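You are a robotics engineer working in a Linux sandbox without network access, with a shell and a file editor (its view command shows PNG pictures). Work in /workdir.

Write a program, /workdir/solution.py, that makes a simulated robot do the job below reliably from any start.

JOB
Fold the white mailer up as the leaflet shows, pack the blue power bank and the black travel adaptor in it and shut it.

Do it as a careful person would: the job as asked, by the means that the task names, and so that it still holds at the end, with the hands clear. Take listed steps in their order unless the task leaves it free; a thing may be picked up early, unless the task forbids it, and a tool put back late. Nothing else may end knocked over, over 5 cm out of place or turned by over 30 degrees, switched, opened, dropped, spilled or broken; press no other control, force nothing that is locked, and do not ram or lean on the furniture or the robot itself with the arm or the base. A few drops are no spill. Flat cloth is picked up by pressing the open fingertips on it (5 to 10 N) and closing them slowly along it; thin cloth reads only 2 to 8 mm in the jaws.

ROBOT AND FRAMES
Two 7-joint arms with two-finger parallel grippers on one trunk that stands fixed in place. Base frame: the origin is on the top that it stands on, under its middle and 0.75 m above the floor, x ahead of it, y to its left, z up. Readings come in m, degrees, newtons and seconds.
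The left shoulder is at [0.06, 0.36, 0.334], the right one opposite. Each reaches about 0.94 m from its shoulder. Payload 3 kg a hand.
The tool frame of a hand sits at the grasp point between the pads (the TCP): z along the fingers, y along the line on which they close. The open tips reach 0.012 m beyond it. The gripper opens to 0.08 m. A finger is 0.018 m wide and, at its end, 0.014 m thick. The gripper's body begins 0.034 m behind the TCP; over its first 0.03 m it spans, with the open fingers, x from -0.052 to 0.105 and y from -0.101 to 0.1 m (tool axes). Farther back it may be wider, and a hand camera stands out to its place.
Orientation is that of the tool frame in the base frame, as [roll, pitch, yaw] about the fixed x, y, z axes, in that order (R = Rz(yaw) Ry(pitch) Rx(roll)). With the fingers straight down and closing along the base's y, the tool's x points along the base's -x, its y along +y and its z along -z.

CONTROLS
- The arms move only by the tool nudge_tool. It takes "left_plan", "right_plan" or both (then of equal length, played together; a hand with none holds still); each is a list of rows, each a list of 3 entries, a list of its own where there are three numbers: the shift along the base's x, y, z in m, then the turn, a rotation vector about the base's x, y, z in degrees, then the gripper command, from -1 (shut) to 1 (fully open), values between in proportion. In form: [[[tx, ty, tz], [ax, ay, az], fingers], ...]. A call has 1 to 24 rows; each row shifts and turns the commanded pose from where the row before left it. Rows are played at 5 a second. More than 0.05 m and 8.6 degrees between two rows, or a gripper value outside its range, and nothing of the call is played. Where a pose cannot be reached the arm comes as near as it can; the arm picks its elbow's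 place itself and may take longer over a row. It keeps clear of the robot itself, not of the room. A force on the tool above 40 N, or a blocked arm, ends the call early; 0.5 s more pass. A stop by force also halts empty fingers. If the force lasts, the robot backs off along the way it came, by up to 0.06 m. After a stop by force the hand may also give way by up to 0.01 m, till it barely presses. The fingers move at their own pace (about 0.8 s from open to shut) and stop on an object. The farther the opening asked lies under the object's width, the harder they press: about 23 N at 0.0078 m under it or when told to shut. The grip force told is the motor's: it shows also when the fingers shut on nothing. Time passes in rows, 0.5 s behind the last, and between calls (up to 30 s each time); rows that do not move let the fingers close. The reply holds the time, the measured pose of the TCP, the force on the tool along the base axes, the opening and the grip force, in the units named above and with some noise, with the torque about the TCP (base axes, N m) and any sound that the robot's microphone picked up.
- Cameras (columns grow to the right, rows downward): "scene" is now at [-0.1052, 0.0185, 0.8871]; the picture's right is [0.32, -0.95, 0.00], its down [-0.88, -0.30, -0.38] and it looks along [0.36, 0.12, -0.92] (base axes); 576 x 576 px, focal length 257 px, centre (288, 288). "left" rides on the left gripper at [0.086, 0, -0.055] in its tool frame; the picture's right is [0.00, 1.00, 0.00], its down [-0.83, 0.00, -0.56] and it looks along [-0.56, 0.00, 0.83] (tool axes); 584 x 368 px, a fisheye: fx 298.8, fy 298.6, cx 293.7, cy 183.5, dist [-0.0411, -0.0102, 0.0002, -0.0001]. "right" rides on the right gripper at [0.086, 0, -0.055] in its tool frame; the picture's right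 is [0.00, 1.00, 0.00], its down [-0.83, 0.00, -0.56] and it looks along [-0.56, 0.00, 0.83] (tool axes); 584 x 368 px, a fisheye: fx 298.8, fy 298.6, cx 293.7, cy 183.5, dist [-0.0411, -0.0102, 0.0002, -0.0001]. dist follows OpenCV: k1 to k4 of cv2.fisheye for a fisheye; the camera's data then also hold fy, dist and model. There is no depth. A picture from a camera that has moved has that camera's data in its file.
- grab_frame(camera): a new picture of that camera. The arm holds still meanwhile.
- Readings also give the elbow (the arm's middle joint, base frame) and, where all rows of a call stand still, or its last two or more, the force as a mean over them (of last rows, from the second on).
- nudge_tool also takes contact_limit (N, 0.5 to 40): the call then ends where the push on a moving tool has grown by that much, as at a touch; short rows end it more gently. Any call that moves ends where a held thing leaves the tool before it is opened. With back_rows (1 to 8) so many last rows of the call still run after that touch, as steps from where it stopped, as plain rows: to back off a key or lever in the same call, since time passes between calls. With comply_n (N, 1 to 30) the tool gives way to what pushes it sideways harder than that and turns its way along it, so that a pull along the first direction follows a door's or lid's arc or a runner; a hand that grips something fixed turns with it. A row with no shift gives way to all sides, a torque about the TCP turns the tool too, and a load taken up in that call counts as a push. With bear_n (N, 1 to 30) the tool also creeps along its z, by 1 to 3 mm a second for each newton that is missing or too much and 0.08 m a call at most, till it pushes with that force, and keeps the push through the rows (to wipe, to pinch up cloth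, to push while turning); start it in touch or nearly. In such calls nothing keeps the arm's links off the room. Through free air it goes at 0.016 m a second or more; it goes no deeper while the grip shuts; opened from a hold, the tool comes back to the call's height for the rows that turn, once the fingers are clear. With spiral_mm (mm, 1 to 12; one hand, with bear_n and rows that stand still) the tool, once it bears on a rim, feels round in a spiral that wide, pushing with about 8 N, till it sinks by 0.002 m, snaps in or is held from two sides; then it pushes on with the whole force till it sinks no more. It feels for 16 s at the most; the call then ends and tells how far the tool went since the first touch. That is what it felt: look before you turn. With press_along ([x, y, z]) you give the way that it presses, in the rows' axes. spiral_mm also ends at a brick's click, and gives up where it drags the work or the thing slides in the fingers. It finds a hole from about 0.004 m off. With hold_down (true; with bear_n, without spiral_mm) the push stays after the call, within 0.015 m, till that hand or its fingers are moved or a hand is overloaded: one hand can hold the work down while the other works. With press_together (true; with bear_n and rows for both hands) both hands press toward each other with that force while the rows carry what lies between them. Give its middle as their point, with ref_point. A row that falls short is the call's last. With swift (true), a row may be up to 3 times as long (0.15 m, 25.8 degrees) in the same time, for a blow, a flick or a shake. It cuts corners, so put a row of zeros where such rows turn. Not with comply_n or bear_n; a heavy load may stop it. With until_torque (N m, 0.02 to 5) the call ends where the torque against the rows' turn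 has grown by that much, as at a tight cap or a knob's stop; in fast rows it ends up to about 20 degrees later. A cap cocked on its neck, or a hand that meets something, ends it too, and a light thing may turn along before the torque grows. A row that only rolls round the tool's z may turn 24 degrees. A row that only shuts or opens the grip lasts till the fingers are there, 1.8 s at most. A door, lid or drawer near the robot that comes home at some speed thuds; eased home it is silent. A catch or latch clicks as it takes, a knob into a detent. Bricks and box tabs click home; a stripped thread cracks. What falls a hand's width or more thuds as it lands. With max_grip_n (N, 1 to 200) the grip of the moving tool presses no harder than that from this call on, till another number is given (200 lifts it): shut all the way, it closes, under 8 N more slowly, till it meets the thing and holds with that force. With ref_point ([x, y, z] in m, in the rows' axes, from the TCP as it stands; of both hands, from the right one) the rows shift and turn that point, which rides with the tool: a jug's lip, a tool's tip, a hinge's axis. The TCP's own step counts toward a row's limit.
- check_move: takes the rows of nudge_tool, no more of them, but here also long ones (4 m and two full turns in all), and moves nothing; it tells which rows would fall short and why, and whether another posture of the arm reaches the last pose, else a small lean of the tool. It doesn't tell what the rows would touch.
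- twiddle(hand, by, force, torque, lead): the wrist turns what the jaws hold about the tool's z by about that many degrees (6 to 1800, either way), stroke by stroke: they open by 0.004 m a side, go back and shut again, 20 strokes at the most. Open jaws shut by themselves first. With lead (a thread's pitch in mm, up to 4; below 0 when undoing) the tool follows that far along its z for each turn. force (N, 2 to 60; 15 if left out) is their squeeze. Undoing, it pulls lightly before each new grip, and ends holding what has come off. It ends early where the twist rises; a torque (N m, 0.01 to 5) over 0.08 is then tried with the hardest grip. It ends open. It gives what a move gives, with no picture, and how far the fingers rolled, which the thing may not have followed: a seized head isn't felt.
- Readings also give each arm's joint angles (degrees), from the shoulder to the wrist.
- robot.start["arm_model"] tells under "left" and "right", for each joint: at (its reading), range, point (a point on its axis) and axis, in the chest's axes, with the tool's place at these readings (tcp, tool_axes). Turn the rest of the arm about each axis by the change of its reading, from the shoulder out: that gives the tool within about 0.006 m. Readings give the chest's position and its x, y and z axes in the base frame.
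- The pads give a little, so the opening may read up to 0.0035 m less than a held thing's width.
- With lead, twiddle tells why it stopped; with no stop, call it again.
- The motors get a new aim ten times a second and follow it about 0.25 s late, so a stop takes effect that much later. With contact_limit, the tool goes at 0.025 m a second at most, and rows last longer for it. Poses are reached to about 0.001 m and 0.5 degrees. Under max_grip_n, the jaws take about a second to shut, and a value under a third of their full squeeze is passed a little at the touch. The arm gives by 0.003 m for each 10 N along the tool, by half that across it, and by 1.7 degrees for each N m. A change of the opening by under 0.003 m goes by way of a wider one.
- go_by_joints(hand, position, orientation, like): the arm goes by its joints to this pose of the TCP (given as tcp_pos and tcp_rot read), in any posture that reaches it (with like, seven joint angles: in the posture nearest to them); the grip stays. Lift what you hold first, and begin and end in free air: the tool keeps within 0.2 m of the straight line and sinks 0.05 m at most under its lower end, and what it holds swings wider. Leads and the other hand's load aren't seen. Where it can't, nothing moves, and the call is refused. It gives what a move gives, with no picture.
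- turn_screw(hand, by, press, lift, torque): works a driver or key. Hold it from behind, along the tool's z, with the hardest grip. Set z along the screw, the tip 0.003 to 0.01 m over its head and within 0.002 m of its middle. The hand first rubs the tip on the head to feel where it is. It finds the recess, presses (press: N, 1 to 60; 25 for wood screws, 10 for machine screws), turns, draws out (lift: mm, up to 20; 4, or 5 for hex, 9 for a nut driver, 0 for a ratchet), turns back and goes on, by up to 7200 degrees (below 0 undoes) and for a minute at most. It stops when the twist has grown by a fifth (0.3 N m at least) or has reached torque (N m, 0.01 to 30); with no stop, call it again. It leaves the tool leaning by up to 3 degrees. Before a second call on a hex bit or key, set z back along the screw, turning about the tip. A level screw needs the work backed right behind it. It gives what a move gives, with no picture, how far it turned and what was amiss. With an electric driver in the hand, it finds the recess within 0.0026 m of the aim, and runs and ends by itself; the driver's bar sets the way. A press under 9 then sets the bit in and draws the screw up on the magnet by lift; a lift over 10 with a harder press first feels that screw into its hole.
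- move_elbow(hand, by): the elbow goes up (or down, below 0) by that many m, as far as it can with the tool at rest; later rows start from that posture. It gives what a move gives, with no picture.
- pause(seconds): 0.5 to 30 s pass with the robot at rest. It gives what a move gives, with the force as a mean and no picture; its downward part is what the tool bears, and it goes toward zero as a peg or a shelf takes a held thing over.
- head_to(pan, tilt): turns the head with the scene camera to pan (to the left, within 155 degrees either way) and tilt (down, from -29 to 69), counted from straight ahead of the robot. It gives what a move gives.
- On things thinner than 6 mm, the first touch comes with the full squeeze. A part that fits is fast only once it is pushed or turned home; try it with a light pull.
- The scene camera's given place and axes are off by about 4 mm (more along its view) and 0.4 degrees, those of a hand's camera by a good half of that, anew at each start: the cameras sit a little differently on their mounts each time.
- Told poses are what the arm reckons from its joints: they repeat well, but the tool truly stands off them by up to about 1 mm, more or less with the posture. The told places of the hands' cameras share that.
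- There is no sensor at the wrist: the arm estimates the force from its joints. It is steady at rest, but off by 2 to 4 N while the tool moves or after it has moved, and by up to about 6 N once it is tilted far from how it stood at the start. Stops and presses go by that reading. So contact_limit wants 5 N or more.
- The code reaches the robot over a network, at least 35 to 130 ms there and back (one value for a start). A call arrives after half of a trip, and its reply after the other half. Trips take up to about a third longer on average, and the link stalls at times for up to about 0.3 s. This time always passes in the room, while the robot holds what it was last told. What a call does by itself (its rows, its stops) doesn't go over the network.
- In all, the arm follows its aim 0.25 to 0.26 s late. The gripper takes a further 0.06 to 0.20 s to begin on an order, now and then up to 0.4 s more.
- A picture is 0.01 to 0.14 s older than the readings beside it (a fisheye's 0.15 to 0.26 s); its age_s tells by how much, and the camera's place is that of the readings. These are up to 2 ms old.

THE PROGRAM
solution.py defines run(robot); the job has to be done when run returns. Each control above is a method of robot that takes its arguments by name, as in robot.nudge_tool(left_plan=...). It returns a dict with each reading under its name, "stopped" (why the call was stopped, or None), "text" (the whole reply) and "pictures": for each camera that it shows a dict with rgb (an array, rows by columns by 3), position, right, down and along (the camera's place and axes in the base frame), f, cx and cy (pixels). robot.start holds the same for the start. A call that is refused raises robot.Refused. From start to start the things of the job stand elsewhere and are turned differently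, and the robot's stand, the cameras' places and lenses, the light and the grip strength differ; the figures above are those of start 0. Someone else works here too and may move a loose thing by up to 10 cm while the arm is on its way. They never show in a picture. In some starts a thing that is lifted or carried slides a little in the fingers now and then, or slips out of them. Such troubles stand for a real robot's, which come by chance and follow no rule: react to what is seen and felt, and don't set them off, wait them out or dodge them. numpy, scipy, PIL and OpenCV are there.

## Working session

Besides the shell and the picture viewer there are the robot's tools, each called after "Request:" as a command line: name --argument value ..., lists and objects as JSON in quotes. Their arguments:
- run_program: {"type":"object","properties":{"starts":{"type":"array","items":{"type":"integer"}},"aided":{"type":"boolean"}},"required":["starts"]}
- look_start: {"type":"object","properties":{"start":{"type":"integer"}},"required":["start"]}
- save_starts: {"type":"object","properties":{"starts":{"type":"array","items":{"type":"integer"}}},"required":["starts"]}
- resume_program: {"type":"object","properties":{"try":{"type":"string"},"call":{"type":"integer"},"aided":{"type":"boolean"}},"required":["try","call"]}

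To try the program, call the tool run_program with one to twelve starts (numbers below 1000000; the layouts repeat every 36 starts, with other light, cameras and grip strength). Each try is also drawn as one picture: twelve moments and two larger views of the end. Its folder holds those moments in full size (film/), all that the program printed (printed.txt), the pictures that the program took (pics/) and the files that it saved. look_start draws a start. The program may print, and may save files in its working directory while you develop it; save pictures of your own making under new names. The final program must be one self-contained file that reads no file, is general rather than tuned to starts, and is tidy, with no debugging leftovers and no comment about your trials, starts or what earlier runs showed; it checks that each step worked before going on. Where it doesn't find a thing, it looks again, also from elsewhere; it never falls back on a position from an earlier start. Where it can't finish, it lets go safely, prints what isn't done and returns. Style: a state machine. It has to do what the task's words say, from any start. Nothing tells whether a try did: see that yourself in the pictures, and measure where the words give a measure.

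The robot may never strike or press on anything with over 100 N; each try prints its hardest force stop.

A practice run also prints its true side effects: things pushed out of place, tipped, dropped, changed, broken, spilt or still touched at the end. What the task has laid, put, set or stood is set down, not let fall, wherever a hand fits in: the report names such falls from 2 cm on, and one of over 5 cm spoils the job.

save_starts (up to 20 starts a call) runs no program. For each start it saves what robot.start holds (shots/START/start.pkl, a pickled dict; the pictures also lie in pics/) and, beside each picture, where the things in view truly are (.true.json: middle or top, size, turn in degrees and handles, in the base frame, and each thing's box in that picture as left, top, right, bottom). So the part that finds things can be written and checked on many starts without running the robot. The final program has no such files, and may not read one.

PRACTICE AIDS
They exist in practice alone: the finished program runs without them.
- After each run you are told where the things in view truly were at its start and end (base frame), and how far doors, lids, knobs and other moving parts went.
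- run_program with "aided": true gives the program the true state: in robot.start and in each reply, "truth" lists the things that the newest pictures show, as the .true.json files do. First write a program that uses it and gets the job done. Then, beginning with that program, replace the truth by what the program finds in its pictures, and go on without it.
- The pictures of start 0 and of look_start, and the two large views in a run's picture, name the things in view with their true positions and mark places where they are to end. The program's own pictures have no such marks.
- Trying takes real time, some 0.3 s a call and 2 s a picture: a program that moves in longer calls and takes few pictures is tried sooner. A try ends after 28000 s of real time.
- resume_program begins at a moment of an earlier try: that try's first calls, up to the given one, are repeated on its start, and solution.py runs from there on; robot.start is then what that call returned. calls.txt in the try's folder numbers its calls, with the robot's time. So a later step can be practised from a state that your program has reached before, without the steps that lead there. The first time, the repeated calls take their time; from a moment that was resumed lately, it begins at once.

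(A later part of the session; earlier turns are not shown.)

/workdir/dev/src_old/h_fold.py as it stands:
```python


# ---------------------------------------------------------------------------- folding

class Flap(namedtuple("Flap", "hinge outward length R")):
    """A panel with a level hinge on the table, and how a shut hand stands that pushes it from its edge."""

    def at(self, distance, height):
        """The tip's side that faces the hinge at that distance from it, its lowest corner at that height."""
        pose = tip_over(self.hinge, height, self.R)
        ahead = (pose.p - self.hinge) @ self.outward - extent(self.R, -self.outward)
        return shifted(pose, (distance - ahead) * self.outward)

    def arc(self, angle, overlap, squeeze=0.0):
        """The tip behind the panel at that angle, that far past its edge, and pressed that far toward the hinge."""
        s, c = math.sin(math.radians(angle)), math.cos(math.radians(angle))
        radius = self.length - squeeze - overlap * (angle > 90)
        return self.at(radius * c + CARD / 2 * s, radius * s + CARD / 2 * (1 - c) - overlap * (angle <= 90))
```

```bash
cd /workdir; sed -n 330,530p dev/src/h_fold.py; cat dev/src/i_job.py
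```

```text
    @staticmethod
    def astride_side(box, hand, X, z):
        return tip_over(box.at(-SIDE[hand] * X, 0.004), z, attitude(box.yaw + 90))

    def roll_side(self, box, hand):
        """One finger raises a side that has been lifted and rolls its inner wall over the ears."""
        rig = self.rig

        def face(X, z):
            return self.astride_side(box, hand, X + 0.0145 + rig.opening[hand] / 2, z)

        def behind(outer, inner, squeeze=0.0):
            over = outer + inner > 90
            X, z = side_edge(outer, inner, 0.07 - 0.015 * over)
            return face(X - squeeze, z - 0.015 * (not over))

        rig.must({hand: [face(0.245, 0.08), face(0.25, 0.04)]}, step=0.015)
        rig.must({hand: [behind(*angles, 0.001) for angles in SIDE_RAISE]}, step=0.012)
        for rig.opening[hand] in (0.016, 0.032, 0.048, 0.065):
            rig.must({hand: behind(*SIDE_RAISE[-1], 0.001)})
        rig.must({hand: [behind(*angles) for angles in SIDE_ROLL] + [face(0.033, 0.063)]}, step=0.008)
        for rig.opening[hand] in (0.056, 0.048):
            rig.must({hand: face(0.033, 0.063)})

    def catch_side(self, box, hand, outer):
        """A side that has been rolled and has sprung open again is raised by the lower finger of a leaning hand."""
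        rig, outward = self.rig, -SIDE[hand] * heading(box.yaw)

        def behind(angle, gap, lean):
            X, z = vec(0.093, CARD / 2) + 0.0615 * slope(angle) + (0.0025 + gap) * slope(angle - 90)
            R = attitude(box.yaw + 90, lean, bearing(outward))
            across = R[:, 1] * np.sign(R[:, 1] @ outward)
            return Pose(box.at(0, 0.004, z) + X * outward - TIP * R[:, 2] - rig.opening[hand] / 2 * across, R)

        rig.opening[hand] = 0.07
        start = behind(outer, 0.016, 28)
        over = shifted(start, -0.045 * start.R[:, 2])
        rig.hover(hand, over, 0.07)
        rig.descend({hand: over}, 0)
        rig.must({hand: start}, step=0.008)
        for angle, rig.opening[hand] in zip(np.linspace(outer, 80, 4), (0.07, 0.063, 0.056, 0.048)):
            rig.must({hand: behind(angle, 0, 28)}, step=0.006)
        rig.must({hand: [behind(90, 0, lean) for lean in (28, 21, 14, 7, 0)]}, step=0.006)

    def squeeze_side(self, box, hand):
        """The fingers go down astride a side that is rolled over, and close on it."""
        rig = self.rig
        rig.must({hand: self.astride_side(box, hand, 0.0715, 0.033)}, step=0.005)
        rig.clicks = 0
        for rig.opening[hand], X, z in SIDE_SQUEEZE:
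            rig.must({hand: self.astride_side(box, hand, X, z)}, step=0.002, wait=1 if rig.opening[hand] > 0.022 else 2)
        self.squeeze_home(box, hand)

    def squeeze_home(self, box, hand):
        """With the fingers astride a side: squeezes it and pushes it down till both tabs have clicked."""
        rig = self.rig
        for force in (7, 12, 20, 9):
            rig.opening[hand] = 0.014
            rig.must({hand: self.astride_side(box, hand, 0.0895, 0.039)}, step=0.003, wait=2)
            if rig.clicks >= 2:
                break
            rig.opening[hand] = 0
            rig.must({hand: self.astride_side(box, hand, 0.0885, 0.039)}, wait=4, max_grip_n=force)
            for z in (0.034, 0.031, 0.029, 0.027, 0.025):
                if rig.clicks < 2 and rig.force(hand)[2] < 22:
                    rig.move({hand: self.astride_side(box, hand, 0.0885, z)}, step=0.002, wait=1)
        rig.grip(hand, 0.03, max_grip_n=200)
        rig.leave(hand, over=0.055)

    def squeeze_again(self, shape, hand):
        """For a side that stands, though its tabs were not heard."""
        pose = self.astride_side(shape.place, hand, 0.0835, 0.039)
        self.rig.rest(OTHER[hand])
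        self.approach(hand, pose, 0.045)
        self.rig.descend({hand: pose}, 0.045)
        self.rig.must({hand: pose}, step=0.008)
        self.squeeze_home(shape.place, hand)

    def fold_side(self, shape, hand):
        """Goes on with a side from where it stands: flat, lifted, or rolled and sprung open."""
        rig, box = self.rig, shape.place
        rig.hover(hand, tip_over(box.at(-SIDE[hand] * 0.26), 0, attitude(box.yaw + 90 - 90 * SIDE[hand])), 0)
        self.eyes.expect(box)
        shape = self.eyes.glance(hand)
        if rise(shape, hand) < 0.028:
            self.eyes.expect(self.lift_side(shape.place, hand))
            shape = self.eyes.glance(hand)
            if rise(shape, hand) < 0.022:
                raise Trouble("the side did not stay up")
        if shape.angles[hand + " top"] + shape.angles[hand + " inner"] > 70:
            self.catch_side(shape.place, hand, shape.angles[hand + " outer"])
        else:
            self.roll_side(shape.place, hand)
        self.squeeze_side(shape.place, hand)

    def fold_right_side(self, shape):
        self.gather_ears(shape.place)
        self.fold_side(shape, "right")
        self.rig.leave("left")

    def fold_left_side(self, shape):
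        rig = self.rig
        self.take_front(shape, 0.07)
        try:
            hold = self.on_front(LAST_WALL_PLACE, 0.07)
            rig.must({"right": hold}, step=0.01)
            rig.must({"right": shifted(hold, -0.003 * UP)}, step=0.001)
            self.fold_side(shape._replace(place=LAST_WALL_PLACE), "left")
        finally:
            rig.let_go("left")
            rig.rest("left")
            self.drop_front(PACK_PLACE, 0.07)

    # ------------------------------------------------------------------------ the lid

    def raise_lid(self, box, start):
        """Creases the lid till it rests half shut; the finger slides toward the hinge, so that the mailer does not tip."""
        rig, R = self.rig, attitude(box.yaw + 90, 20, box.yaw + 90)

        def behind(angle, gap):
            past = angle > 70
            distance = np.interp(angle, (80, 105, 130, 150), (0.11, 0.1, 0.089, 0.083)) if past else 0.1215
            Y, z = (LID_HINGE + distance * slope(angle) + CARD / 2 * slope(angle - 90)
                    + 0.0103 * slope(-20) + TIP * past * slope(70))
            return Pose(box.at(0, Y + gap, z), R)

        self.approach("right", shifted(behind(start, 0.04), 0.06 * UP), 0)
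        rig.must({"right": [behind(start, 0.04), behind(start, 0.015)]}, step=0.02)
        rig.must({"right": [behind(start, 0)] + [behind(angle, -0.002) for angle in np.arange(140, start, -5)[::-1]]},
                 step=0.012)
        for angle in (147, 154, 161, 168):
            rig.must({"right": behind(angle, 0)}, step=0.006)
            if rig.force("right")[2] > 18:
                raise Trouble("the lid met something")
        rig.dwell()
        rig.must({"right": [behind(angle, 0) for angle in np.arange(160, 105, -8)]})
        rig.must({"right": [behind(112, 0.015), shifted(behind(112, 0.015), 0.07 * UP)]}, step=0.02)

    def tuck_lid(self, box, start):
        """Astride the lid's front crease, one right finger pushes the lid down and the other steers the tuck flap in.

        Meanwhile the left fingers stand behind the back wall, or the flap would push the mailer away.
        """
        rig = self.rig

        def astride(angle, distance):
            Y, z = LID_HINGE + distance * slope(angle) + CARD / 2 * slope(angle - 90)
            return tip_over(box.at(0, Y - rig.opening["right"] / 2), z, attitude(box.yaw + 180))

        def behind(X, gap, height):
            return tip_over(box.at(X, 0.07 + gap), 0.058 + height, attitude(box.yaw - 90, 38, box.yaw + 90))

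        def follow(steps):
            for angle, distance, rig.opening["right"] in steps:
                rig.must({"right": astride(max(angle, start + 3), distance)}, step=0.006)
                if rig.force("right")[2] > 18 and angle < 175:
                    raise Trouble("the lid met something")

        rig.opening["right"] = LID_SHUT[0][2]
        first = shifted(astride(start, 0.12), 0.008 * heading(box.yaw + 90))
        rig.hover("left", behind(-0.19, 0.035, 0.05), 0.05)
        rig.must({"left": behind(-0.19, 0.035, 0.05)})
        self.approach("right", shifted(first, 0.055 * UP), LID_SHUT[0][2])
        rig.must({"right": shifted(first, 0.055 * UP)}, wait=3)
        rig.must({"right": shifted(first, -0.006 * UP)}, step=0.008)
        follow(LID_SHUT[:1])
        try:
            rig.must({"left": [behind(-0.08, 0.035, 0.035), behind(0, 0.03, 0.02), behind(0, 0.015, 0)]}, step=0.02)
            rig.must({"left": behind(0, -0.001, 0)}, step=0.004)
            follow(LID_SHUT[1:])
        finally:
            rig.move({"left": [behind(0, 0.03, 0.005), behind(-0.08, 0.05, 0.035), behind(-0.19, 0.05, 0.05)]}, step=0.02)
        follow(LID_HOME)
        rig.dwell()
        rig.by("right", 0.03 * UP, step=0.006)
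        rig.leave(*HANDS)

    def press_lid(self, box):
        pose = tip_over(box.at(0, -0.035), 0.0755, attitude(box.yaw + 180))
        self.approach("right", pose, 0)
        self.rig.descend({"right": pose}, 0.035)
        self.rig.move({"right": shifted(pose, -0.004 * UP)}, step=0.004)
        self.rig.dwell()
        self.rig.leave("right")

    def work_lid(self, shape):
        """Does the next thing that the lid needs."""
        start = shape.angles["back"] + shape.angles["lid"]
        self.rig.rest("left")
        if start < 112:
            self.raise_lid(shape.place, start - 3)
        elif start < 155:
            self.tuck_lid(shape.place, start)
        else:
            self.press_lid(shape.place)


# ---------------------------------------------------------------------------- the job

class Job:
    """A state machine. A state looks first: it works and stays till its goal is seen, and then names the next."""

    # State: what it brings about, and how often it may be entered.
    STATES = {
        "survey": ("finding the things", 3),
        "clear": ("making room", 9),
        "lay_out": ("laying the blank out", 36),
        "tuck": ("creasing the tuck flap", 6),
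        "wings": ("folding the lid's wings", 10),
        "back": ("folding the back wall", 5),
        "front": ("folding the front wall", 9),
        "left_ears": ("turning the left ears in", 7),
        "right_ears": ("turning the right ears in", 7),
        "right_side": ("locking the right side", 7),
        "left_side": ("locking the left side", 6),
        "pack": ("packing the power bank and the adaptor", 14),
        "lid": ("shutting the lid", 10),
    }

    def __init__(self, rig, eyes):
        self.rig, self.eyes = rig, eyes
        self.handler, self.slider, self.folder = Handler(rig, eyes), Slider(rig, eyes), Folder(rig, eyes)
        self.squeezed_twice = []

    def run(self, state="survey"):
        visits = dict.fromkeys(self.STATES, 0)
        while state != "done" and visits[state] < self.STATES[state][1]:
            visits[state] += 1
            try:
                state = getattr(self, state)() or state
            except (Trouble, self.rig.robot.Refused) as trouble:
                print("While %s: %s." % (self.STATES[state][0], trouble))
                self.rig.let_go("right", "left")
        try:
            self.rig.rest(*HANDS)
        except Trouble as trouble:
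            print("While drawing back: %s." % trouble)
        left = list(self.STATES)[list(self.STATES).index(state):] if state != "done" else []
        print("Not done: %s." % ", ".join(self.STATES[name][0] for name in left) if left else "Done.")

    def survey(self):
        self.eyes.survey()
        return "clear"

    def clear(self):
        for item in ITEMS:
            if in_the_way(item, self.eyes.item(item)):
                return self.handler.put_aside(item)
        return "lay_out"

    def lay_out(self):
        place = self.eyes.blank()
        if any(in_the_way(item, self.eyes.item(item)) for item in ITEMS):
            return "clear"
        if abs(place.x - FLAT_PLACE.x) > 0.009 or not near(place, FLAT_PLACE, 0.02, 3.4):
            return self.slider.slide(place, FLAT_PLACE)
        self.eyes.calibrate()
        return "tuck"

    def tuck(self):
        shape = self.eyes.look()
        if shape.angles["tuck"] > 40:
            return "wings"
        if not near(shape.place, FLAT_PLACE, 0.03, 7):
            return "lay_out"
        return self.folder.crease_tuck(shape)

    def wings(self):
        shape = self.eyes.look()
        hands = [hand for hand in HANDS if shape.angles[hand + " wing"] < 82]
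        if not hands:
            return "back"
        if near(shape.place, WING_PLACE, 0.022, 8):
            return self.folder.crease_wings(shape, hands)
        if shape.angles["right wing"] > 75:
            return self.folder.carry(shape, WING_PLACE)
        if abs(wrap(shape.place.yaw - WING_PLACE.yaw)) < 6:
            return self.slider.drag(shape.place, WING_PLACE.at() - shape.place.at())
        return self.slider.slide(shape.place, WING_PLACE)

    def back(self):
        shape = self.eyes.look()
        if shape.angles["back"] > 62:
            return "front"
        return self.folder.crease_back(shape)

    def front(self):
        shape = self.eyes.look()
        if shape.angles["front"] > 70:
            return "left_ears"
        if not near(shape.place, SIDE_PLACE["left"], 0.02, 4):
            return self.folder.carry(shape, SIDE_PLACE["left"])
        return self.folder.crease_front(shape)

    def ears(self, hand, following):
        shape = self.eyes.look()
        walls = [wall for wall in ("front", "back") if shape.angles["%s %s ear" % (hand, wall)] < 76]
        if not walls:
            return following
        if not near(shape.place, SIDE_PLACE[hand], 0.02, 4):
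            return self.folder.carry(shape, SIDE_PLACE[hand])
        return self.folder.turn_ears(shape, hand, walls)

    def left_ears(self):
        return self.ears("left", "right_ears")

    def right_ears(self):
        return self.ears("right", "right_side")

    def check_lock(self, shape, hand, following):
        """A side that stands is locked if both its tabs were heard, or if it still stands after a second squeeze."""
        if self.rig.clicks < 2 and hand not in self.squeezed_twice:
            self.squeezed_twice.append(hand)
            return self.folder.squeeze_again(shape, hand)
        self.eyes.fast += of(hand, LOCKED)
        return following

    def right_side(self):
        shape = self.eyes.look()
        if shape.angles["right outer"] > 80:
            return self.check_lock(shape, "right", "left_side")
        if not near(shape.place, SIDE_PLACE["right"], 0.02, 4):
            return self.folder.carry(shape, SIDE_PLACE["right"])
        return self.folder.fold_right_side(shape)

    def left_side(self):
        shape = self.eyes.look()
        if shape.angles["left outer"] > 80:
            return self.check_lock(shape, "left", "pack")
        return self.folder.fold_left_side(shape)

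    def pack(self):
        shape = self.eyes.look()
        inside = self.eyes.packed()
        if len(inside) == len(ITEMS):
            return "lid"
        if not near(shape.place, PACK_PLACE, 0.02, 6):
            return self.folder.carry(shape, PACK_PLACE)
        item = next(item for item in ITEMS if item not in inside)
        side = -np.sign(sum(inside.values()) + 1e-6)
        return self.handler.pack(item, shape.place, side * (0.026 if item == BANK else 0.03))

    def lid(self):
        shape = self.eyes.look()
        if shape.angles["back"] + shape.angles["lid"] > 152 and self.eyes.look_at_lid() > 175:
            return "done"
        if shape.angles["back"] + shape.angles["lid"] < 75 and not near(shape.place, PACK_PLACE, 0.025, 10):
            return self.folder.carry(shape, PACK_PLACE)
        return self.folder.work_lid(self.eyes.shape)


def run(robot):
    rig = Rig(robot)
    Job(rig, Eyes(rig)).run()
```

```bash
cd /workdir; cat dev/src/d1_view.py dev/src/d2_model.py dev/src/d3_find.py
```

```text
# ---------------------------------------------------------------------------- pictures

FOOT_BALLS = np.array([(FOOT[hand][0] + x, FOOT[hand][1] + y, z, radius) for hand in HANDS for x, y, z, radius in (
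    (0, 0, 0.03, 0.085), (-0.06, 0.035, 0.02, 0.065), (-0.06, -0.035, 0.02, 0.065), (-0.115, 0.045, 0.01, 0.05),
    (-0.115, -0.045, 0.01, 0.05), (-0.08, 0, 0.06, 0.06))])


def finger_balls(pose, gap):
    points = np.array([(0, side * (gap / 2 + y), z) for side in (-1, 1)
                       for y, z in ((0.007, 0.005), (0.008, -0.008), (0.016, -0.02), (0.024, -0.03), (0.02, -0.042))])
    return np.c_[points @ pose.R.T + pose.p, np.full(len(points), 0.013)]


class View:
    """A picture with its camera, and a mask of the pixels that show the robot."""

    def __init__(self, camera, picture, arms, mount, wood):
        """arms gives the joints, pose and gap of each hand.

        All views of a camera share mount, the shift and turn that correct its told place, and wood, the table's colour.
        """
        self.camera, self.picture, self.mount, self.wood = camera, picture, mount, wood
        self.rgb = cv2.GaussianBlur(np.asarray(picture["rgb"], np.float32), (0, 0), 0.7) + 6
        logs = np.log(self.rgb)
        self.blueness = logs[..., 2] - logs[..., 0]
        self.greenness = logs[..., 1] - (logs[..., 0] + logs[..., 2]) / 2
        self.brightness = np.log(self.rgb.mean(2))
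        self.whiteness = self.blueness + 0.5 * logs[..., 2]
        self.size = self.blueness.shape[::-1]
        self.clear = self.clear_of_robot(arms)

    def frame(self, change=0.0):
        """The camera's place, and its axes as rows."""
        axes = np.array([self.picture[name] for name in ("right", "down", "along")])
        mount = self.mount + change
        return vec(*self.picture["position"]) + mount[:3] @ axes, about(mount[3:], 1).T @ axes

    def lens(self, angle):
        """The distance from the picture's centre, in focal lengths, of a ray at that angle to the axis."""
        if "dist" not in self.picture:
            return np.tan(np.minimum(angle, 1.4))
        angle = np.minimum(angle, 1.5)
        return angle * (1 + angle ** 2 * np.polyval(self.picture["dist"][::-1], angle ** 2))

    def project(self, points, change=0.0):
        position, axes = self.frame(change)
        x, y, z = np.moveaxis((points - position) @ axes.T, -1, 0)
        radius = np.hypot(x, y) + 1e-9
        scale, c = self.lens(np.arctan2(radius, z)) / radius, self.picture
        return np.stack([c["f"] * x * scale + c["cx"], c.get("fy", c["f"]) * y * scale + c["cy"]], -1) - 0.5

    def rays(self, pixels):
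        c = self.picture
        x, y = (pixels[..., 0] + 0.5 - c["cx"]) / c["f"], (pixels[..., 1] + 0.5 - c["cy"]) / c.get("fy", c["f"])
        radius, angles = np.hypot(x, y) + 1e-9, np.linspace(0, 1.4, 400)
        angle = np.interp(radius, self.lens(angles), angles)
        return np.stack([np.sin(angle) * x / radius, np.sin(angle) * y / radius, np.cos(angle)], -1) @ self.frame()[1]

    def on_plane(self, pixels, height):
        position, rays = self.frame()[0], self.rays(pixels)
        return position + rays * ((height - position[2]) / np.minimum(rays[..., 2:], -0.05))

    def clear_of_robot(self, arms):
        parts = [POST[POST[:, 2] < (0.7 if self.camera == "scene" else 1)], FOOT_BALLS]
        for hand, (joints, pose, gap) in arms.items():
            body = balls(hand, joints) + (0, 0, 0, 0.006)
            parts += [body[:6 * BALLS_EACH] if hand == self.camera else body, finger_balls(pose, gap)]
        parts = np.vstack(parts)
        pixels = np.moveaxis(np.indices((self.size[1] // 4, self.size[0] // 4))[::-1], 0, -1) * 4 + 1.5
        offsets = parts[:, :3] - self.frame()[0]
        limits = np.sqrt(np.maximum((offsets ** 2).sum(1) - parts[:, 3] ** 2, 1e-6))
        clear = (self.rays(pixels) @ offsets.T < limits).all(-1)
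        if self.camera != "scene":
            x, y = np.moveaxis(pixels - vec(*self.size) / 2, -1, 0)
            clear &= (np.hypot(x, y) < 280) & (y < np.interp(np.abs(x), (80, 110), (0.46, 0.37)) * self.size[1])
        clear = cv2.resize(clear.astype(np.uint8), self.size, interpolation=cv2.INTER_NEAREST)
        return cv2.erode(clear, np.ones((5, 5), np.uint8), borderValue=0).astype(np.float32)

    @staticmethod
    def sample(image, pixels):
        flat = pixels.reshape(-1, 2).astype(np.float32)
        rows = np.concatenate([flat, np.zeros((1024 - len(flat) % 1024, 2), np.float32)]).reshape(-1, 1024, 2)
        return cv2.remap(image, rows, None, cv2.INTER_LINEAR).ravel()[:len(flat)].reshape(pixels.shape[:-1])

    def colours(self, pixels):
        return np.stack([self.sample(image, pixels) for image in (self.blueness, self.greenness, self.brightness)], -1)

    def shows(self, pixels):
        return self.sample(self.clear, pixels) > 0.5


# ---------------------------------------------------------------------------- the mailer as hinged panels

def panel_table():
    """For each panel, in the flat blank: its parent, the way out from its hinge, the hinge's distance, its corners."""
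    def whole(*half):
        return list(half) + [(-X, Y) for X, Y in half[::-1]]

    table = {"bottom": (None, (0, 0), 0, whole((0.093, -0.0615), (0.093, 0.0615))),
             "front": ("bottom", (0, -1), 0.0615, whole((0.003, -0.124), (0.012, -0.1347), (0.09, -0.1347), (0.09, -0.0615))),
             "back": ("bottom", (0, 1), 0.0615, whole((0.09, 0.0615), (0.09, 0.134))),
             "lid": ("back", (0, 1), 0.134, whole((0.082, 0.134), (0.082, 0.254))),
             "tuck": ("lid", (0, 1), 0.254, whole((0.0776, 0.254), (0.0776, 0.3), (0.0725, 0.3142), (0.058, 0.3212)))}
    ear = [(0.09, 0.0645), (0.1475, 0.0655), (0.1475, 0.1167), (0.1213, 0.1307), (0.09, 0.1327)]
    wing = [(0.082, 0.138), (0.093, 0.139), (0.1053, 0.1437), (0.1215, 0.1565), (0.1335, 0.1695), (0.1462, 0.1875),
            (0.1462, 0.2256), (0.082, 0.248)]
    for hand in HANDS:
        for name, parent, hinge, corners in (
                ("wing", "lid", 0.082, wing), ("back ear", "back", 0.09, ear),
                ("front ear", "front", 0.09, [(X, -Y) for X, Y in ear[::-1]]),
                ("outer", "bottom", 0.093, [(0.093, -0.063), (0.166, -0.063), (0.166, 0.063), (0.093, 0.063)]),
                ("top", hand + " outer", 0.166, [(0.166, -0.059), (0.173, -0.059), (0.173, 0.059), (0.166, 0.059)]),
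                ("inner", hand + " top", 0.173, [(0.173, -0.059), (0.245, -0.056), (0.245, 0.056), (0.173, 0.059)])):
            table[hand + " " + name] = (parent, (-SIDE[hand], 0), hinge,
                                        [(-SIDE[hand] * X, Y) for X, Y in corners][::-SIDE[hand]])
    return table


PANELS = panel_table()
NAMES = list(PANELS)
PARENTS = [NAMES.index(parent) if parent else None for parent, _, _, _ in PANELS.values()]
BOUNDS = np.array([(np.min(corners, 0), np.max(corners, 0)) for _, _, _, corners in PANELS.values()], np.float32)
FLAT = dict.fromkeys(NAMES[1:], 0.0)
ENTRY = {name: index + 2 for index, name in enumerate(NAMES)}
Rim = namedtuple("Rim", "panel point outward cut")


def panel_rims():
    """Points along the panels' borders, with the way outward and whether the card is cut or creased there."""
    rows = []
    for index, (name, (_, _, _, corners)) in enumerate(PANELS.items()):
        hinges = [(way, distance) for other, (parent, way, distance, _) in PANELS.items() if parent and name in (other, parent)]
        for a, b in zip(np.array(corners), np.roll(corners, -1, 0)):
            cut = not any(abs(a @ way - distance) + abs(b @ way - distance) < 1e-6 for way, distance in hinges)
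            count = round(np.linalg.norm(b - a) / 0.01)
            rows += [(index, np.r_[a + (b - a) * (k + 0.5) / count, CARD / 2], heading(bearing(b - a) - 90), cut)
                     for k in range(count)]
    return Rim(*map(np.array, zip(*rows)))


RIMS = panel_rims()


def as_state(shape):
    """A shape as numbers: x, y, yaw, and each panel's angle at its ENTRY."""
    return vec(*shape.place, *(shape.angles[name] for name in NAMES[1:]))


def as_shape(state):
    return Shape(Place(*state[:3].tolist()), dict(zip(NAMES[1:], state[3:].tolist())))


def branch(name):
    """The numbers of the rim points that move with a panel."""
    members = [NAMES.index(name)]
    for index, parent in enumerate(PARENTS):
        members += [index] * (parent in members)
    return np.flatnonzero(np.isin(RIMS.panel, members))


def panel_frames(states):
    """For rows of states: the turn and the shift that take each panel from the flat blank to its place."""
    turns = [Rotation.from_rotvec(states[:, 2:3] * UP, degrees=True).as_matrix()]
    shifts = [np.c_[states[:, :2], np.zeros(len(states))]]
    for index, (_, way, distance, _) in list(enumerate(PANELS.values()))[1:]:
        hinge = vec(way[0] * distance, way[1] * distance, CARD / 2)
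        fold = Rotation.from_rotvec(states[:, index + 2, None] * vec(way[1], -way[0], 0), degrees=True).as_matrix()
        turns.append(turns[PARENTS[index]] @ fold)
        shifts.append(shifts[PARENTS[index]] + (turns[PARENTS[index]] - turns[-1]) @ hinge)
    return np.stack(turns, 1), np.stack(shifts, 1)


def rim_points(view, frames, chosen):
    """Where the rim of the card's face toward the camera lies, with its way along and its way outward."""
    turns, shifts = (part[:, RIMS.panel[chosen]] for part in frames)
    points = (turns @ RIMS.point[chosen, :, None])[..., 0] + shifts
    outward, normals = (turns @ RIMS.outward[chosen, :, None])[..., 0], turns[..., 2]
    toward = view.frame()[0] - points
    facing = (normals * toward).sum(-1) / np.linalg.norm(toward, axis=-1)
    return points + CARD / 2 * np.sign(facing)[..., None] * normals, np.cross(normals, outward), outward, facing


def rim_pixels(view, frames, chosen, masked=True):
    """Rim points in a picture, the way outward there, and whether white card has to end there visibly."""
    points, along, outward, facing = rim_points(view, frames, chosen)
    pixels = view.project(points)
    across = turned(view.project(points + 0.001 * along) - pixels, 90) * np.sign(facing)[..., None]
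    across /= np.linalg.norm(across, axis=-1, keepdims=True) + 1e-9
    eye = view.frame()[0]
    reach = (points + 0.0035 * outward - eye).astype(np.float32)
    distance = np.linalg.norm(reach, axis=-1)
    local_eye = ((eye - frames[1])[:, :, None] @ frames[0]).astype(np.float32) - np.float32(CARD / 2) * UP.astype(np.float32)
    local_ray = reach[:, None] @ frames[0].astype(np.float32)
    share = -local_eye[..., 2] / np.where(np.abs(local_ray[..., 2]) < 1e-6, 1e-6, local_ray[..., 2])
    hit = (RIMS.panel[chosen] != np.arange(len(NAMES))[:, None]) & (share > 0)
    for axis in (0, 1):
        spot = local_eye[..., axis] + share * local_ray[..., axis]
        hit &= (spot > BOUNDS[:, 0, axis, None] - 0.0015) & (spot < BOUNDS[:, 1, axis, None] + 0.0015)
    hidden = (hit & (share < 1 + 0.005 / distance[:, None])).any(1)
    brown = RIMS.cut[chosen] & ((outward * reach).sum(-1) < -0.3 * distance) & (view.camera != "scene")
    return pixels, across, (view.shows(pixels) | (not masked)) & ~hidden & (brown | ~hit.any(1)) & (np.abs(facing) > 0.1)


def edge_strength(view, pixels, across, reach):
    """How steeply white falls off outward, at each whole step within reach of the pixels; 1 is a clear edge."""
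    steps = np.arange(-reach - 1, reach + 2, dtype=np.float32)
    values = view.sample(view.whiteness, pixels[..., None, :] + steps[:, None] * across[..., None, :])
    return (values[..., :-2] - values[..., 2:]) / 0.16


def support(views, states, chosen, reach=2):
    """For each state: how many of the edges that it predicts are there, and how many it predicts."""
    frames, found, due = panel_frames(states), 0, 0
    for view in views:
        pixels, across, sharp = rim_pixels(view, frames, chosen)
        strength = np.clip(edge_strength(view, pixels, across, reach), 0, 1)
        nearness = 1 - 0.4 * (np.arange(-reach, reach + 1) / reach) ** 2
        weight = sharp * (0.5 if view.camera == "scene" else 1)
        found, due = found + ((strength * nearness).max(-1) * weight).sum(1), due + weight.sum(1)
    return found, due


def edge_errors(view, state, reach):
    """For the edges found near a state: their rim points, pixels, the way across, their offsets and weights."""
    chosen = np.arange(len(RIMS.panel))
    pixels, across, sharp = (part[0] for part in rim_pixels(view, panel_frames(state[None]), chosen))
    strength = edge_strength(view, pixels, across, reach + 1)
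    before, at, after = strength[:, :-2], strength[:, 1:-1], strength[:, 2:]
    steps = np.arange(-reach, reach + 1)
    merit = np.minimum(at, 1.5) * ((at >= before) & (at > after)) * (1 - 0.6 * (steps / reach) ** 2)
    best = (chosen, merit.argmax(1))
    offsets = steps[best[1]] - 0.2 + 0.5 * (after - before)[best] / np.maximum((2 * at - before - after)[best], 1e-6)
    good = sharp & (merit[best] > 0.3)
    weights = np.minimum(at[best], 1) * np.where(RIMS.cut, 1, 0.4) / (1 + (offsets / (0.4 * reach)) ** 2)
    return chosen[good], pixels[good], across[good], offsets[good], weights[good]


def refine(views, state, reaches, loose=(), cameras=()):
    """Fits a state's place and loose panels to the edges near it, and the mounts of the cameras named."""
    steps = np.diag(np.r_[0.001, 0.001, 0.2, np.full(len(state) - 3, 0.5)])[[0, 1, 2] + [ENTRY[name] for name in loose]]
    count = len(steps)
    mount_units = vec(0.001, 0.001, 0.001, 0.1, 0.1, 0.1)
    stiffness = np.r_[np.full(3, 0.01), np.full(count - 3, 0.03), np.full(6 * len(cameras), 0.3)]
    mounts = {view.camera: view.mount for view in views}
    for reach in reaches:
        normal, gradient = np.diag(stiffness), np.zeros(len(stiffness))
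        frames = panel_frames(state + steps)
        for view in views:
            chosen, pixels, across, offsets, weights = edge_errors(view, state, reach)
            rows = np.zeros((len(stiffness), len(chosen)))
            rows[:count] = ((view.project(rim_points(view, frames, chosen)[0]) - pixels) * across).sum(-1)
            if view.camera in cameras:
                points = rim_points(view, panel_frames(state[None]), chosen)[0][0]
                first = count + 6 * cameras.index(view.camera)
                rows[first:first + 6] = [((view.project(points, change) - pixels) * across).sum(-1)
                                         for change in np.diag(mount_units)]
            normal += rows * weights @ rows.T
            gradient += rows * weights @ offsets
        for k, camera in enumerate(cameras):
            gradient[count + 6 * k:count + 6 * k + 6] -= 0.3 * mounts[camera] / mount_units
        change = np.linalg.solve(normal, gradient)
        state = state + change[:count] @ steps
        for camera, part in zip(cameras, change[count:].reshape(-1, 6)):
            mounts[camera] += part * mount_units
    return state


# ---------------------------------------------------------------------------- finding things on the table

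TABLE_SIZE = vec(0.84, 1.55)
COMPASS = turned(vec(1, 0), np.arange(0, 360, 15))


def disc(radius):
    return cv2.getStructuringElement(cv2.MORPH_ELLIPSE, (2 * radius + 1, 2 * radius + 1))


def grown(mask, radius):
    return cv2.dilate(mask.astype(np.uint8), disc(radius)) > 0


def wood_colour(views):
    """Blueness, greenness and brightness of the table top, as these pictures show it."""
    points = np.array([(x, y, 0) for x in np.arange(-0.08, 0.33, 0.01) for y in np.arange(-0.33, 0.55, 0.01)])
    colours = []
    for view in views:
        pixels = view.project(points)
        colours.append(view.colours(pixels[view.shows(pixels)]))
    colours = np.vstack(colours)
    return np.median(colours[np.abs(colours[:, 0] - np.percentile(colours[:, 0], 30)) < 0.1], 0)


def top_view(views):
    """The colours on the map's cells, against that of the wood, and which cells are seen."""
    cells = np.dstack([Room.cells(), np.zeros(Room.SHAPE)])
    colours, weights = 0, 0
    for view in views:
        pixels, offsets = view.project(cells), view.frame()[0] - cells
        distance = np.linalg.norm(offsets, axis=-1)
        weight = view.shows(pixels) * (offsets[..., 2] > 0.35 * distance) * offsets[..., 2] / distance ** 3
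        colours, weights = colours + weight[..., None] * (view.colours(pixels) - view.wood), weights + weight
    return (colours / np.maximum(weights, 1e-9)[..., None]).astype(np.float32), weights > 0


def find_table(colours, seen):
    """The bounds of the rectangle that has wood just inside its border and none just outside."""
    woodiness = np.exp(-(np.minimum(colours / (0.25, 0.07, 0.35), (9, 9, 0)) ** 2).sum(-1)).astype(np.float32)
    woodiness = np.pad((woodiness - 0.5) * seen, 40)
    rows, columns = np.round(TABLE_SIZE / Room.CELL).astype(int)
    border = np.pad(np.pad(np.zeros((rows - 6, columns - 6)), 3, constant_values=1), 3, constant_values=-1)
    scores = cv2.matchTemplate(woodiness.astype(np.float32), border.astype(np.float32), cv2.TM_CCORR)
    index = np.moveaxis(np.indices(scores.shape), 0, -1)
    corners = Room.CORNER + (index + 3 - 40 - 0.5) * Room.CELL
    scores[~((corners < (0, -0.38)) & (corners + TABLE_SIZE > (0.2, 0.38))).all(-1)] = -np.inf
    x, y = corners[np.unravel_index(scores.argmax(), scores.shape)]
    return x, x + TABLE_SIZE[0], y, y + TABLE_SIZE[1]


def find_clutter(colours, seen, room, known):
    """The cells with other things on them: those of a strong colour, and the less clear ones next to these."""
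    on_table = (room.inside(Room.cells()) > 0.012) & ~known
    blue, green, bright = np.moveaxis(colours, -1, 0)
    strong = on_table & seen & ((np.abs(blue + 0.25 * np.maximum(bright, 0)) > 0.27) | (np.abs(green) > 0.1) | (bright < -0.8))
    strong = cv2.morphologyEx((strong | on_table & ~seen & grown(strong, 4)).astype(np.uint8), cv2.MORPH_OPEN, disc(4))
    weak = on_table & grown(strong, 7) & (~seen | (np.abs(blue) > 0.14) | (np.abs(green) > 0.05) | (bright < -0.28))
    return cv2.morphologyEx(weak.astype(np.uint8), cv2.MORPH_CLOSE, disc(4)) > 0


def find_blank(views, room):
    """The flat blank's place and the share of its edges that are seen there."""
    colours, seen = top_view(views)
    seen &= (room.inside(Room.cells()) > -0.06) & ~room.clutter
    card = np.clip(np.minimum((colours[..., 0] - 0.17) / 0.1, (colours[..., 2] + 0.35) / 0.1), -1, 1) * seen
    guesses = []
    for yaw in range(0, 360, 4):
        inside = np.zeros((71, 71), np.uint8)
        corners = turned(OUTLINE - MIDDLE, yaw) / Room.CELL + 35
        cv2.fillPoly(inside, [np.round(16 * corners[:, ::-1]).astype(np.int32)], 1, shift=4)
        scores = cv2.filter2D(card, -1, 3 * inside.astype(np.float32) - 2 * grown(inside, 2), borderType=cv2.BORDER_CONSTANT)
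        middle = Room.cells()[np.unravel_index(scores.argmax(), scores.shape)]
        guesses.append((scores.max(), *(middle - turned(MIDDLE, yaw)), yaw))
    fits = []
    for _, *place in sorted(guesses)[-4:]:
        state = refine(views, as_state(Shape(place, FLAT)), (9, 7, 5, 3, 2, 2))
        found, due = support(views, state[None], np.flatnonzero(RIMS.cut))
        fits.append((found[0] / (due[0] + 10), Place(state[0], state[1], wrap(state[2]))))
    return max(fits)[::-1]


def item_masks(view, item):
    """The pixels that have an item's colour, for a few guesses at how it is lit."""
    blue, green, bright = view.blueness - view.wood[0], view.greenness - view.wood[1], view.brightness - view.wood[2]
    if item == BANK:
        return [(blue > limit) & (green < 0.15) for limit in (0.7, 0.95)]
    grey = (blue < 0.85) & (green < 0.05)
    dark = [grey & (blue > 0.3 + 0.35 * limit) & (bright < limit) for limit in (-0.35, -0.6, -0.85, -1.1)]
    glossy = dark[2] | grey & (blue > 0.18)
    return dark + [glossy & grown(dark[2], 30)]


def blobs(view, mask):
    """The outlines of a mask's patches."""
    mask = cv2.morphologyEx((mask & (view.clear > 0)).astype(np.uint8), cv2.MORPH_OPEN, disc(1))
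    outlines = cv2.findContours(cv2.morphologyEx(mask, cv2.MORPH_CLOSE, disc(2)), cv2.RETR_EXTERNAL, cv2.CHAIN_APPROX_NONE)[0]
    return [outline[:, 0].astype(np.float32) for outline in outlines if len(outline) > 25]


def fit_item(view, item, outline):
    """The place of an item that gives this outline, by how many m the two differ, and how many m a pixel spans."""
    top, eye = view.on_plane(outline, item.height), view.frame()[0]
    distance = np.linalg.norm(top.mean(0) - eye)
    pixel = distance / view.picture["f"] * math.sqrt(distance / eye[2])
    reach = (top[:, :2] @ COMPASS.T).max(0) + 1.5 * pixel
    yaws = np.arange(0, 180, 0.5)
    corners = turned(footprint(item, Place(0, 0, 0))[None], yaws[:, None])
    middle = np.tile(top.mean(0)[:2], (len(yaws), 1))
    for _ in range(6):
        upper = middle[:, None] + corners
        both = np.concatenate([upper, upper + (eye[:2] - upper) * item.height / eye[2]], 1)
        errors = reach - (both @ COMPASS.T).max(1)
        middle += 2 * errors @ COMPASS / len(COMPASS)
    misfit = np.sqrt(errors.var(1) + 0.3 * errors.mean(1) ** 2)
    return Place(*middle[misfit.argmin()], yaws[misfit.argmin()]), misfit.min(), pixel


def find_item(item, views, room):
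    """Where an item lies on the table, or None."""
    fits = []
    for view in views:
        inner = cv2.erode(view.clear, disc(2))
        for outline in (outline for mask in item_masks(view, item) for outline in blobs(view, mask)):
            top = view.on_plane(outline, item.height)
            area = cv2.contourArea(cv2.convexHull(top[:, :2].astype(np.float32))) / (item.width * item.length)
            cut_off = (view.sample(inner, outline) < 0.5).mean()
            if 0.55 < area < 2.2 and cut_off < 0.3 and room.inside(top.mean(0)) > -0.01 and not room.littered(top.mean(0)):
                place, misfit, pixel = fit_item(view, item, outline)
                if misfit < 0.0032 + 0.4 * pixel:
                    fits.append((misfit + pixel + 0.01 * cut_off, place))
    return min(fits, default=(0, None))[1]
```

```bash
cd /workdir; cat dev/src/d4_shape.py dev/src/e_eyes.py
```

```text
# ---------------------------------------------------------------------------- finding the mailer's shape

EVERY_RIM = np.arange(len(RIMS.panel))
SIDE_PARTS = ("outer", "top", "inner")
LOCKED = {"outer": 90, "top": 80, "inner": 99, "front ear": 90, "back ear": 90}
# The angles that a side can have: sprung back, or locked.
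SIDE_OPTIONS = [(outer, min(turn, 10 + 0.4 * turn), max(0, 0.6 * turn - 10))
                for outer in range(0, 70, 5) for turn in range(0, 150, 9) if turn < 30 + 2 * outer] + [(90, 80, 99)]


def of(hand, parts):
    return [hand + " " + part for part in parts]


def merit(views, states, chosen, reach):
    found, due = support(views, states, chosen, reach)
    return found - 0.4 * due


def share_seen(views, state):
    found, due = support(views, state[None], EVERY_RIM)
    return found[0] / (due[0] + 5)


def scan_panels(views, state, sought):
    """Tries the angles that some panels can have; gives the best state and the panels that others hold fast in it."""
    state, held = state.copy(), []

    def angle(name):
        return state[ENTRY[name]]

    def put(names, angles):
        state[[ENTRY[name] for name in names]] = angles

    def scan(names, options):
        if names[0] in sought and names[0] not in held:
            states = np.tile(state, (len(options) + 1, 1))
            states[1:, [ENTRY[name] for name in names]] = np.reshape(options, (len(options), -1))
            change = np.abs(states - state).sum(1)
            state[:] = states[(merit(views, states, branch(names[0]), 3) - np.minimum(change / 10, 1.5) - change / 100).argmax()]

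    free = np.arange(0, 125, 5)
    for hand in HANDS:
        scan(of(hand, SIDE_PARTS), SIDE_OPTIONS)
        if angle(hand + " outer") > 80:
            put(of(hand, LOCKED), list(LOCKED.values()))
            put(["front", "back"], (89, 87))
            held += of(hand, LOCKED) + ["front", "back"]
    scan(["front"], free)
    scan(["back", "lid"], [(back, slope - back) for back in free[:21] for slope in range(-20, 25, 5)])
    scan(["lid"], np.arange(-20, 184 if held else 30, 3) - angle("back"))
    for hand, wall in itertools.product(HANDS, ("front", "back")):
        if angle(wall) > 45:
            scan(["%s %s ear" % (hand, wall)], free)
    if angle("back") + angle("lid") > 152:
        put(["tuck", "left wing", "right wing"], (86 + 0.9 * (182 - angle("back") - angle("lid")), 89, 89))
        held += ["tuck", "left wing", "right wing"]
    for name in ("tuck", "left wing", "right wing"):
        scan([name], free)
    return state, held


def search_place(views, state, distance, angle):
    """The state shifted and turned, by up to that much, to where its edges show best."""
    steps = np.linspace(-distance, distance, 2 * round(distance / 0.006) + 1)
    shifts = np.array([(x, y, 0) for x in steps for y in steps])
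    turns = np.linspace(-angle, angle, 2 * round(angle / 2.5) + 1)
    scores, frames = np.zeros((len(turns), len(shifts))), panel_frames(state[None])
    for view in views:
        _, across, sharp = (part[0] for part in rim_pixels(view, frames, EVERY_RIM, masked=False))
        chosen = np.flatnonzero(sharp)[::3]
        points = rim_points(view, frames, chosen)[0][0] - (state[0], state[1], 0)
        step = across[chosen] * (2 if view.camera == "scene" else 4)
        for row, turn in zip(scores, turns):
            pixels = view.project(points @ about(UP, turn).T + (shifts + (state[0], state[1], 0))[:, None])
            fall = view.sample(view.whiteness, pixels - step) - view.sample(view.whiteness, pixels + step)
            row += ((np.clip(fall / 0.3, 0, 1) - 0.3) * view.shows(pixels)).sum(1)
    turn, shift = np.unravel_index(scores.argmax(), scores.shape)
    return state + np.r_[shifts[shift, :2], turns[turn], np.zeros(len(state) - 3)]


def find_shape(views, state, sought):
    """The state that the pictures show, starting from the one expected, and the share of its edges that are seen."""
    best = (0.0, state)
    for distance, angle in ((0, 0), (0.018, 5), (0.12, 15)):
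        fit = refine(views, search_place(views, state, distance, angle), (4, 3))
        for _ in range(2):
            fit, held = scan_panels(views, fit, sought)
            fit = refine(views, fit, (4, 3, 2), [name for name in NAMES[1:] if name not in held])
        best = max(best, (share_seen(views, fit), fit), key=lambda option: option[0])
        if distance and best[0] > 0.75:
            break
    return best[::-1]


def still_there(views, state):
    """False if the mailer's edges are missing where they should be, or show much better somewhere else."""
    here, best = (refine(views, start, (5, 3, 2)) for start in (state, search_place(views, state, 0.1, 5)))
    found, due = support(views, np.array([here, best]), EVERY_RIM)
    better = np.linalg.norm((best - state)[:2]) > 0.011 and np.diff(found - 0.4 * due)[0] > -3
    return not better and found[0] > 0.35 * due[0] - 6


def find_packed(views, box):
    """The items that show inside the open mailer, with their X in it: one by its blue, one as a dark square."""
    X, Y = np.meshgrid(np.arange(-20, 21) * 0.004, np.arange(-18, 19) * 0.004, indexing="ij")
    points, colours, weights = box.at(X[..., None], Y[..., None], 0.027), 0, 0
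    for view in views:
        eye, pixels = view.frame()[0], view.project(points)
        at_rim = points + (eye - points) * 0.048 / (eye[2] - 0.027)
        weight = view.shows(pixels) * (np.abs((at_rim - box.at()) @ heading(box.yaw)) < 0.082) + 0.001
        colours, weights = colours + weight[..., None] * (view.colours(pixels) - view.wood), weights + weight
    blue, _, bright = np.moveaxis(colours / weights[..., None], -1, 0)
    strips, square = cv2.blur(bright, (3, 9)), cv2.blur(bright, (11, 11))
    contrast = np.minimum(np.roll(strips, 9, 1), np.roll(strips, -9, 1)) - square
    contrast *= (square < -0.3) & (cv2.blur(blue, (11, 11)) < 0.85) & (np.abs(X) < 0.062) & (np.abs(Y) < 0.037)
    packed = {}
    if (blue > 1).sum() * 0.004 ** 2 > 0.4 * BANK.width * BANK.length:
        packed[BANK] = float(X[blue > 1].mean())
    if contrast.max() > 0.2:
        packed[ADAPTOR] = float(X.flat[contrast.argmax()])
    return packed


# ---------------------------------------------------------------------------- looking

CAMERAS = ("scene",) + HANDS
FOLDED_OUTLINE = np.array([(-0.095, -0.065), (0.095, -0.065), (0.095, 0.19), (-0.095, 0.19)])
# Places and turns of the left hand, mirrored for the right, from which the cameras take in the whole table.
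LOOKOUTS = ((0.42, 0.36, 0.3, 0), (0.42, 0.45, 0.33, 110), (0.36, 0.2, 0.33, -90), (0.42, 0.2, 0.33, -150),
            (0.4, 0.4, 0.38, 60), (0.36, 0.55, 0.3, 30))
MAILER_LOOKOUTS = ((0.31, 0.15, 0.29, -90), (0.38, 0.2, 0.34, -120), (0.3, 0.16, 0.36, -60))


def lookout(hand, x, y, z, yaw):
    return above(hand, Pose(vec(x, y * SIDE[hand], 0), attitude(yaw * SIDE[hand])), z)


class Eyes:
    """Takes the pictures and remembers where the things are."""

    def __init__(self, rig):
        self.rig = rig
        self.mounts = {camera: np.zeros(6) for camera in CAMERAS}
        self.woods = {camera: np.zeros(3) for camera in CAMERAS}
        self.room = None
        self.shape = None
        self.places = {}
        self.views = []
        self.looked = None
        self.fast = []

    def view(self, camera, picture):
        arms = {hand: (self.rig.joints(hand), self.rig.pose(hand), self.rig.gap(hand)) for hand in HANDS}
        return View(camera, picture, arms, self.mounts[camera], self.woods[camera])

    def shoot(self, *cameras):
        self.rig.dwell(0.5)
        return [self.view(camera, self.rig.call("grab_frame", camera=camera)["pictures"][camera]) for camera in cameras]

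    def look_from(self, x, y, z, yaw, middle=0.0, cameras=CAMERAS):
        self.rig.opening.update(left=OPEN, right=OPEN)
        self.rig.move({hand: self.rig.aim[hand] for hand in HANDS})
        self.rig.spread({hand: lookout(hand, x, y + middle * SIDE[hand], z, yaw) for hand in HANDS})
        return self.shoot(*cameras)

    def survey(self):
        """Maps the table and finds the three things."""
        rig = self.rig
        views = [self.view(camera, picture) for camera, picture in rig.robot.start["pictures"].items()
                 if rig.reading is rig.robot.start]
        rig.call("head_to", pan=0, tilt=69)
        views += self.look_from(*LOOKOUTS[1]) + self.look_from(*LOOKOUTS[2])
        self.read_room(views)
        rig.walls = self.room.walls()

    def read_room(self, views):
        for camera in CAMERAS:
            self.woods[camera][:] = wood_colour([view for view in views if view.camera == camera])
        colours, seen = top_view(views)
        table = find_table(colours, seen)
        self.room = Room(table, np.zeros(Room.SHAPE, bool))
        if not self.read_blank(views[-3:]):
            self.blank()
        self.read_mounts(views)
        feet = np.vstack([FOOT_BALLS, POST[:1]])
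        robot = (np.linalg.norm(Room.cells()[..., None, :] - feet[:, :2], axis=-1) < feet[:, 3] + 0.02).any(-1)
        for _ in range(2):
            self.room.clutter[:] = False
            self.room.update([self.shape.place.spread(OUTLINE)] + [footprint(*pair) for pair in self.places.items()])
            self.room = Room(table, find_clutter(colours, seen, self.room, robot | (self.room.free < 0.03)))
            for item in ITEMS:
                self.read_item(item, views)

    def room_for(self, mover, only_tall=False):
        """The map with all that is in the way of an item or, for None, of the mailer."""
        outlines = [footprint(item, place) for item, place in self.places.items() if item != mover]
        if mover and self.shape.angles["front"] > 45:
            outlines.append(self.shape.place.spread(FOLDED_OUTLINE))
        elif mover and not only_tall:
            outlines.append(self.shape.place.spread(OUTLINE))
        self.room.update(outlines)
        return self.room

    # ------------------------------------------------------------------------ the items

    def forget(self, item):
        self.places.pop(item, None)

    def read_item(self, item, views):
        place = find_item(item, views, self.room)
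        if place:
            self.places[item] = place

    def item(self, item):
        """Where an item lies; it is searched for if that is not known."""
        for where in LOOKOUTS:
            if item not in self.places:
                self.read_item(item, self.look_from(*where))
        if item not in self.places:
            raise Trouble("the %s is not to be seen" % item.name)
        return self.places[item]

    def item_near(self, item, place, hand):
        """Where a hand's camera sees an item, turned as little as may be against the place given."""
        self.forget(item)
        self.read_item(item, self.shoot(hand))
        if item not in self.places:
            raise Trouble("the %s is not where it was" % item.name)
        seen = self.places[item]
        return seen._replace(yaw=place.yaw + wrap(item.ways * (seen.yaw - place.yaw)) / item.ways)

    def packed(self):
        """The items that the last look shows inside the mailer, with their X in it."""
        return find_packed(self.views, self.shape.place)

    # ------------------------------------------------------------------------ the mailer

    def expect(self, place):
        self.shape = self.shape._replace(place=place)

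    def read_blank(self, views):
        place, share = find_blank(views, self.room)
        if share > 0.6:
            self.shape = Shape(place, FLAT)
        return share > 0.6

    def blank(self):
        """The flat blank's place, wherever it lies; items that show elsewhere than they lay are noted, too."""
        self.rig.rest(*HANDS)
        views = self.shoot("scene")
        if not self.read_blank(views) and not any(self.read_blank(self.look_from(*where)) for where in LOOKOUTS[2:]):
            raise Trouble("the mailer is not to be seen")
        for item, known in self.places.items():
            seen = find_item(item, views, self.room)
            if seen and np.linalg.norm(seen.at() - known.at()) > 0.02:
                self.places[item] = seen
        return self.shape.place

    def read_mounts(self, views):
        refine(views, as_state(self.shape), (6, 4, 3, 2, 2), cameras=CAMERAS)

    def calibrate(self):
        """Finds how the cameras sit on their mounts, from pictures of the flat blank from all sides."""
        views = self.look_from(*MAILER_LOOKOUTS[0])
        for hand in HANDS:
            self.rig.rest(OTHER[hand])
            for where in ((0.25, 0.03, 0.27, -180), (0.2, 0.03, 0.27, -10)):
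                self.rig.travel(hand, lookout(hand, *where))
                views += self.shoot(hand)
        self.read_mounts(views)

    def read_shape(self, views, sought):
        state, share = find_shape(views, as_state(self.shape), [name for name in sought if name not in self.fast])
        if share > 0.6:
            self.shape = as_shape(state)
        return share > 0.6

    def look(self):
        """The mailer's place and the angles of its creases."""
        if self.looked is not self.rig.reading:
            middle = float(np.clip(self.shape.place.y, -0.1, 0.1))
            for where in MAILER_LOOKOUTS:
                self.views = self.look_from(*where, middle)
                if self.read_shape(self.views, NAMES[1:]):
                    break
            else:
                raise Trouble("the mailer is not to be made out")
            self.looked = self.rig.reading
        return self.shape

    def look_at_lid(self):
        """The lid's slope, with one more picture from low behind the mailer, where a gap shows best."""
        box = self.look().place
        self.rig.rest("right")
        pose = tip_over(box.at(-0.02, 0.1), 0.11, attitude(box.yaw - 90, 38, box.yaw + 90))
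        self.rig.hover("left", pose, OPEN)
        self.rig.must({"left": pose})
        self.read_shape(self.views + self.shoot("left"), ["lid"])
        self.rig.leave("left")
        return self.shape.angles["back"] + self.shape.angles["lid"]

    def glance(self, hand):
        """The mailer's shape while the other hand holds its front and back walls up and this one works on its side."""
        self.shape = self.shape._replace(angles={**self.shape.angles, "front": 87, "back": 87})
        if not self.read_shape(self.shoot("scene", hand), of(hand, SIDE_PARTS)):
            raise Trouble("the mailer is not to be made out")
        return self.shape

    def confirm(self, hand):
        if not self.still_there(self.shoot(hand)):
            raise Trouble("the mailer lies elsewhere now")

    def still_there(self, views):
        return still_there(views, as_state(self.shape))
```

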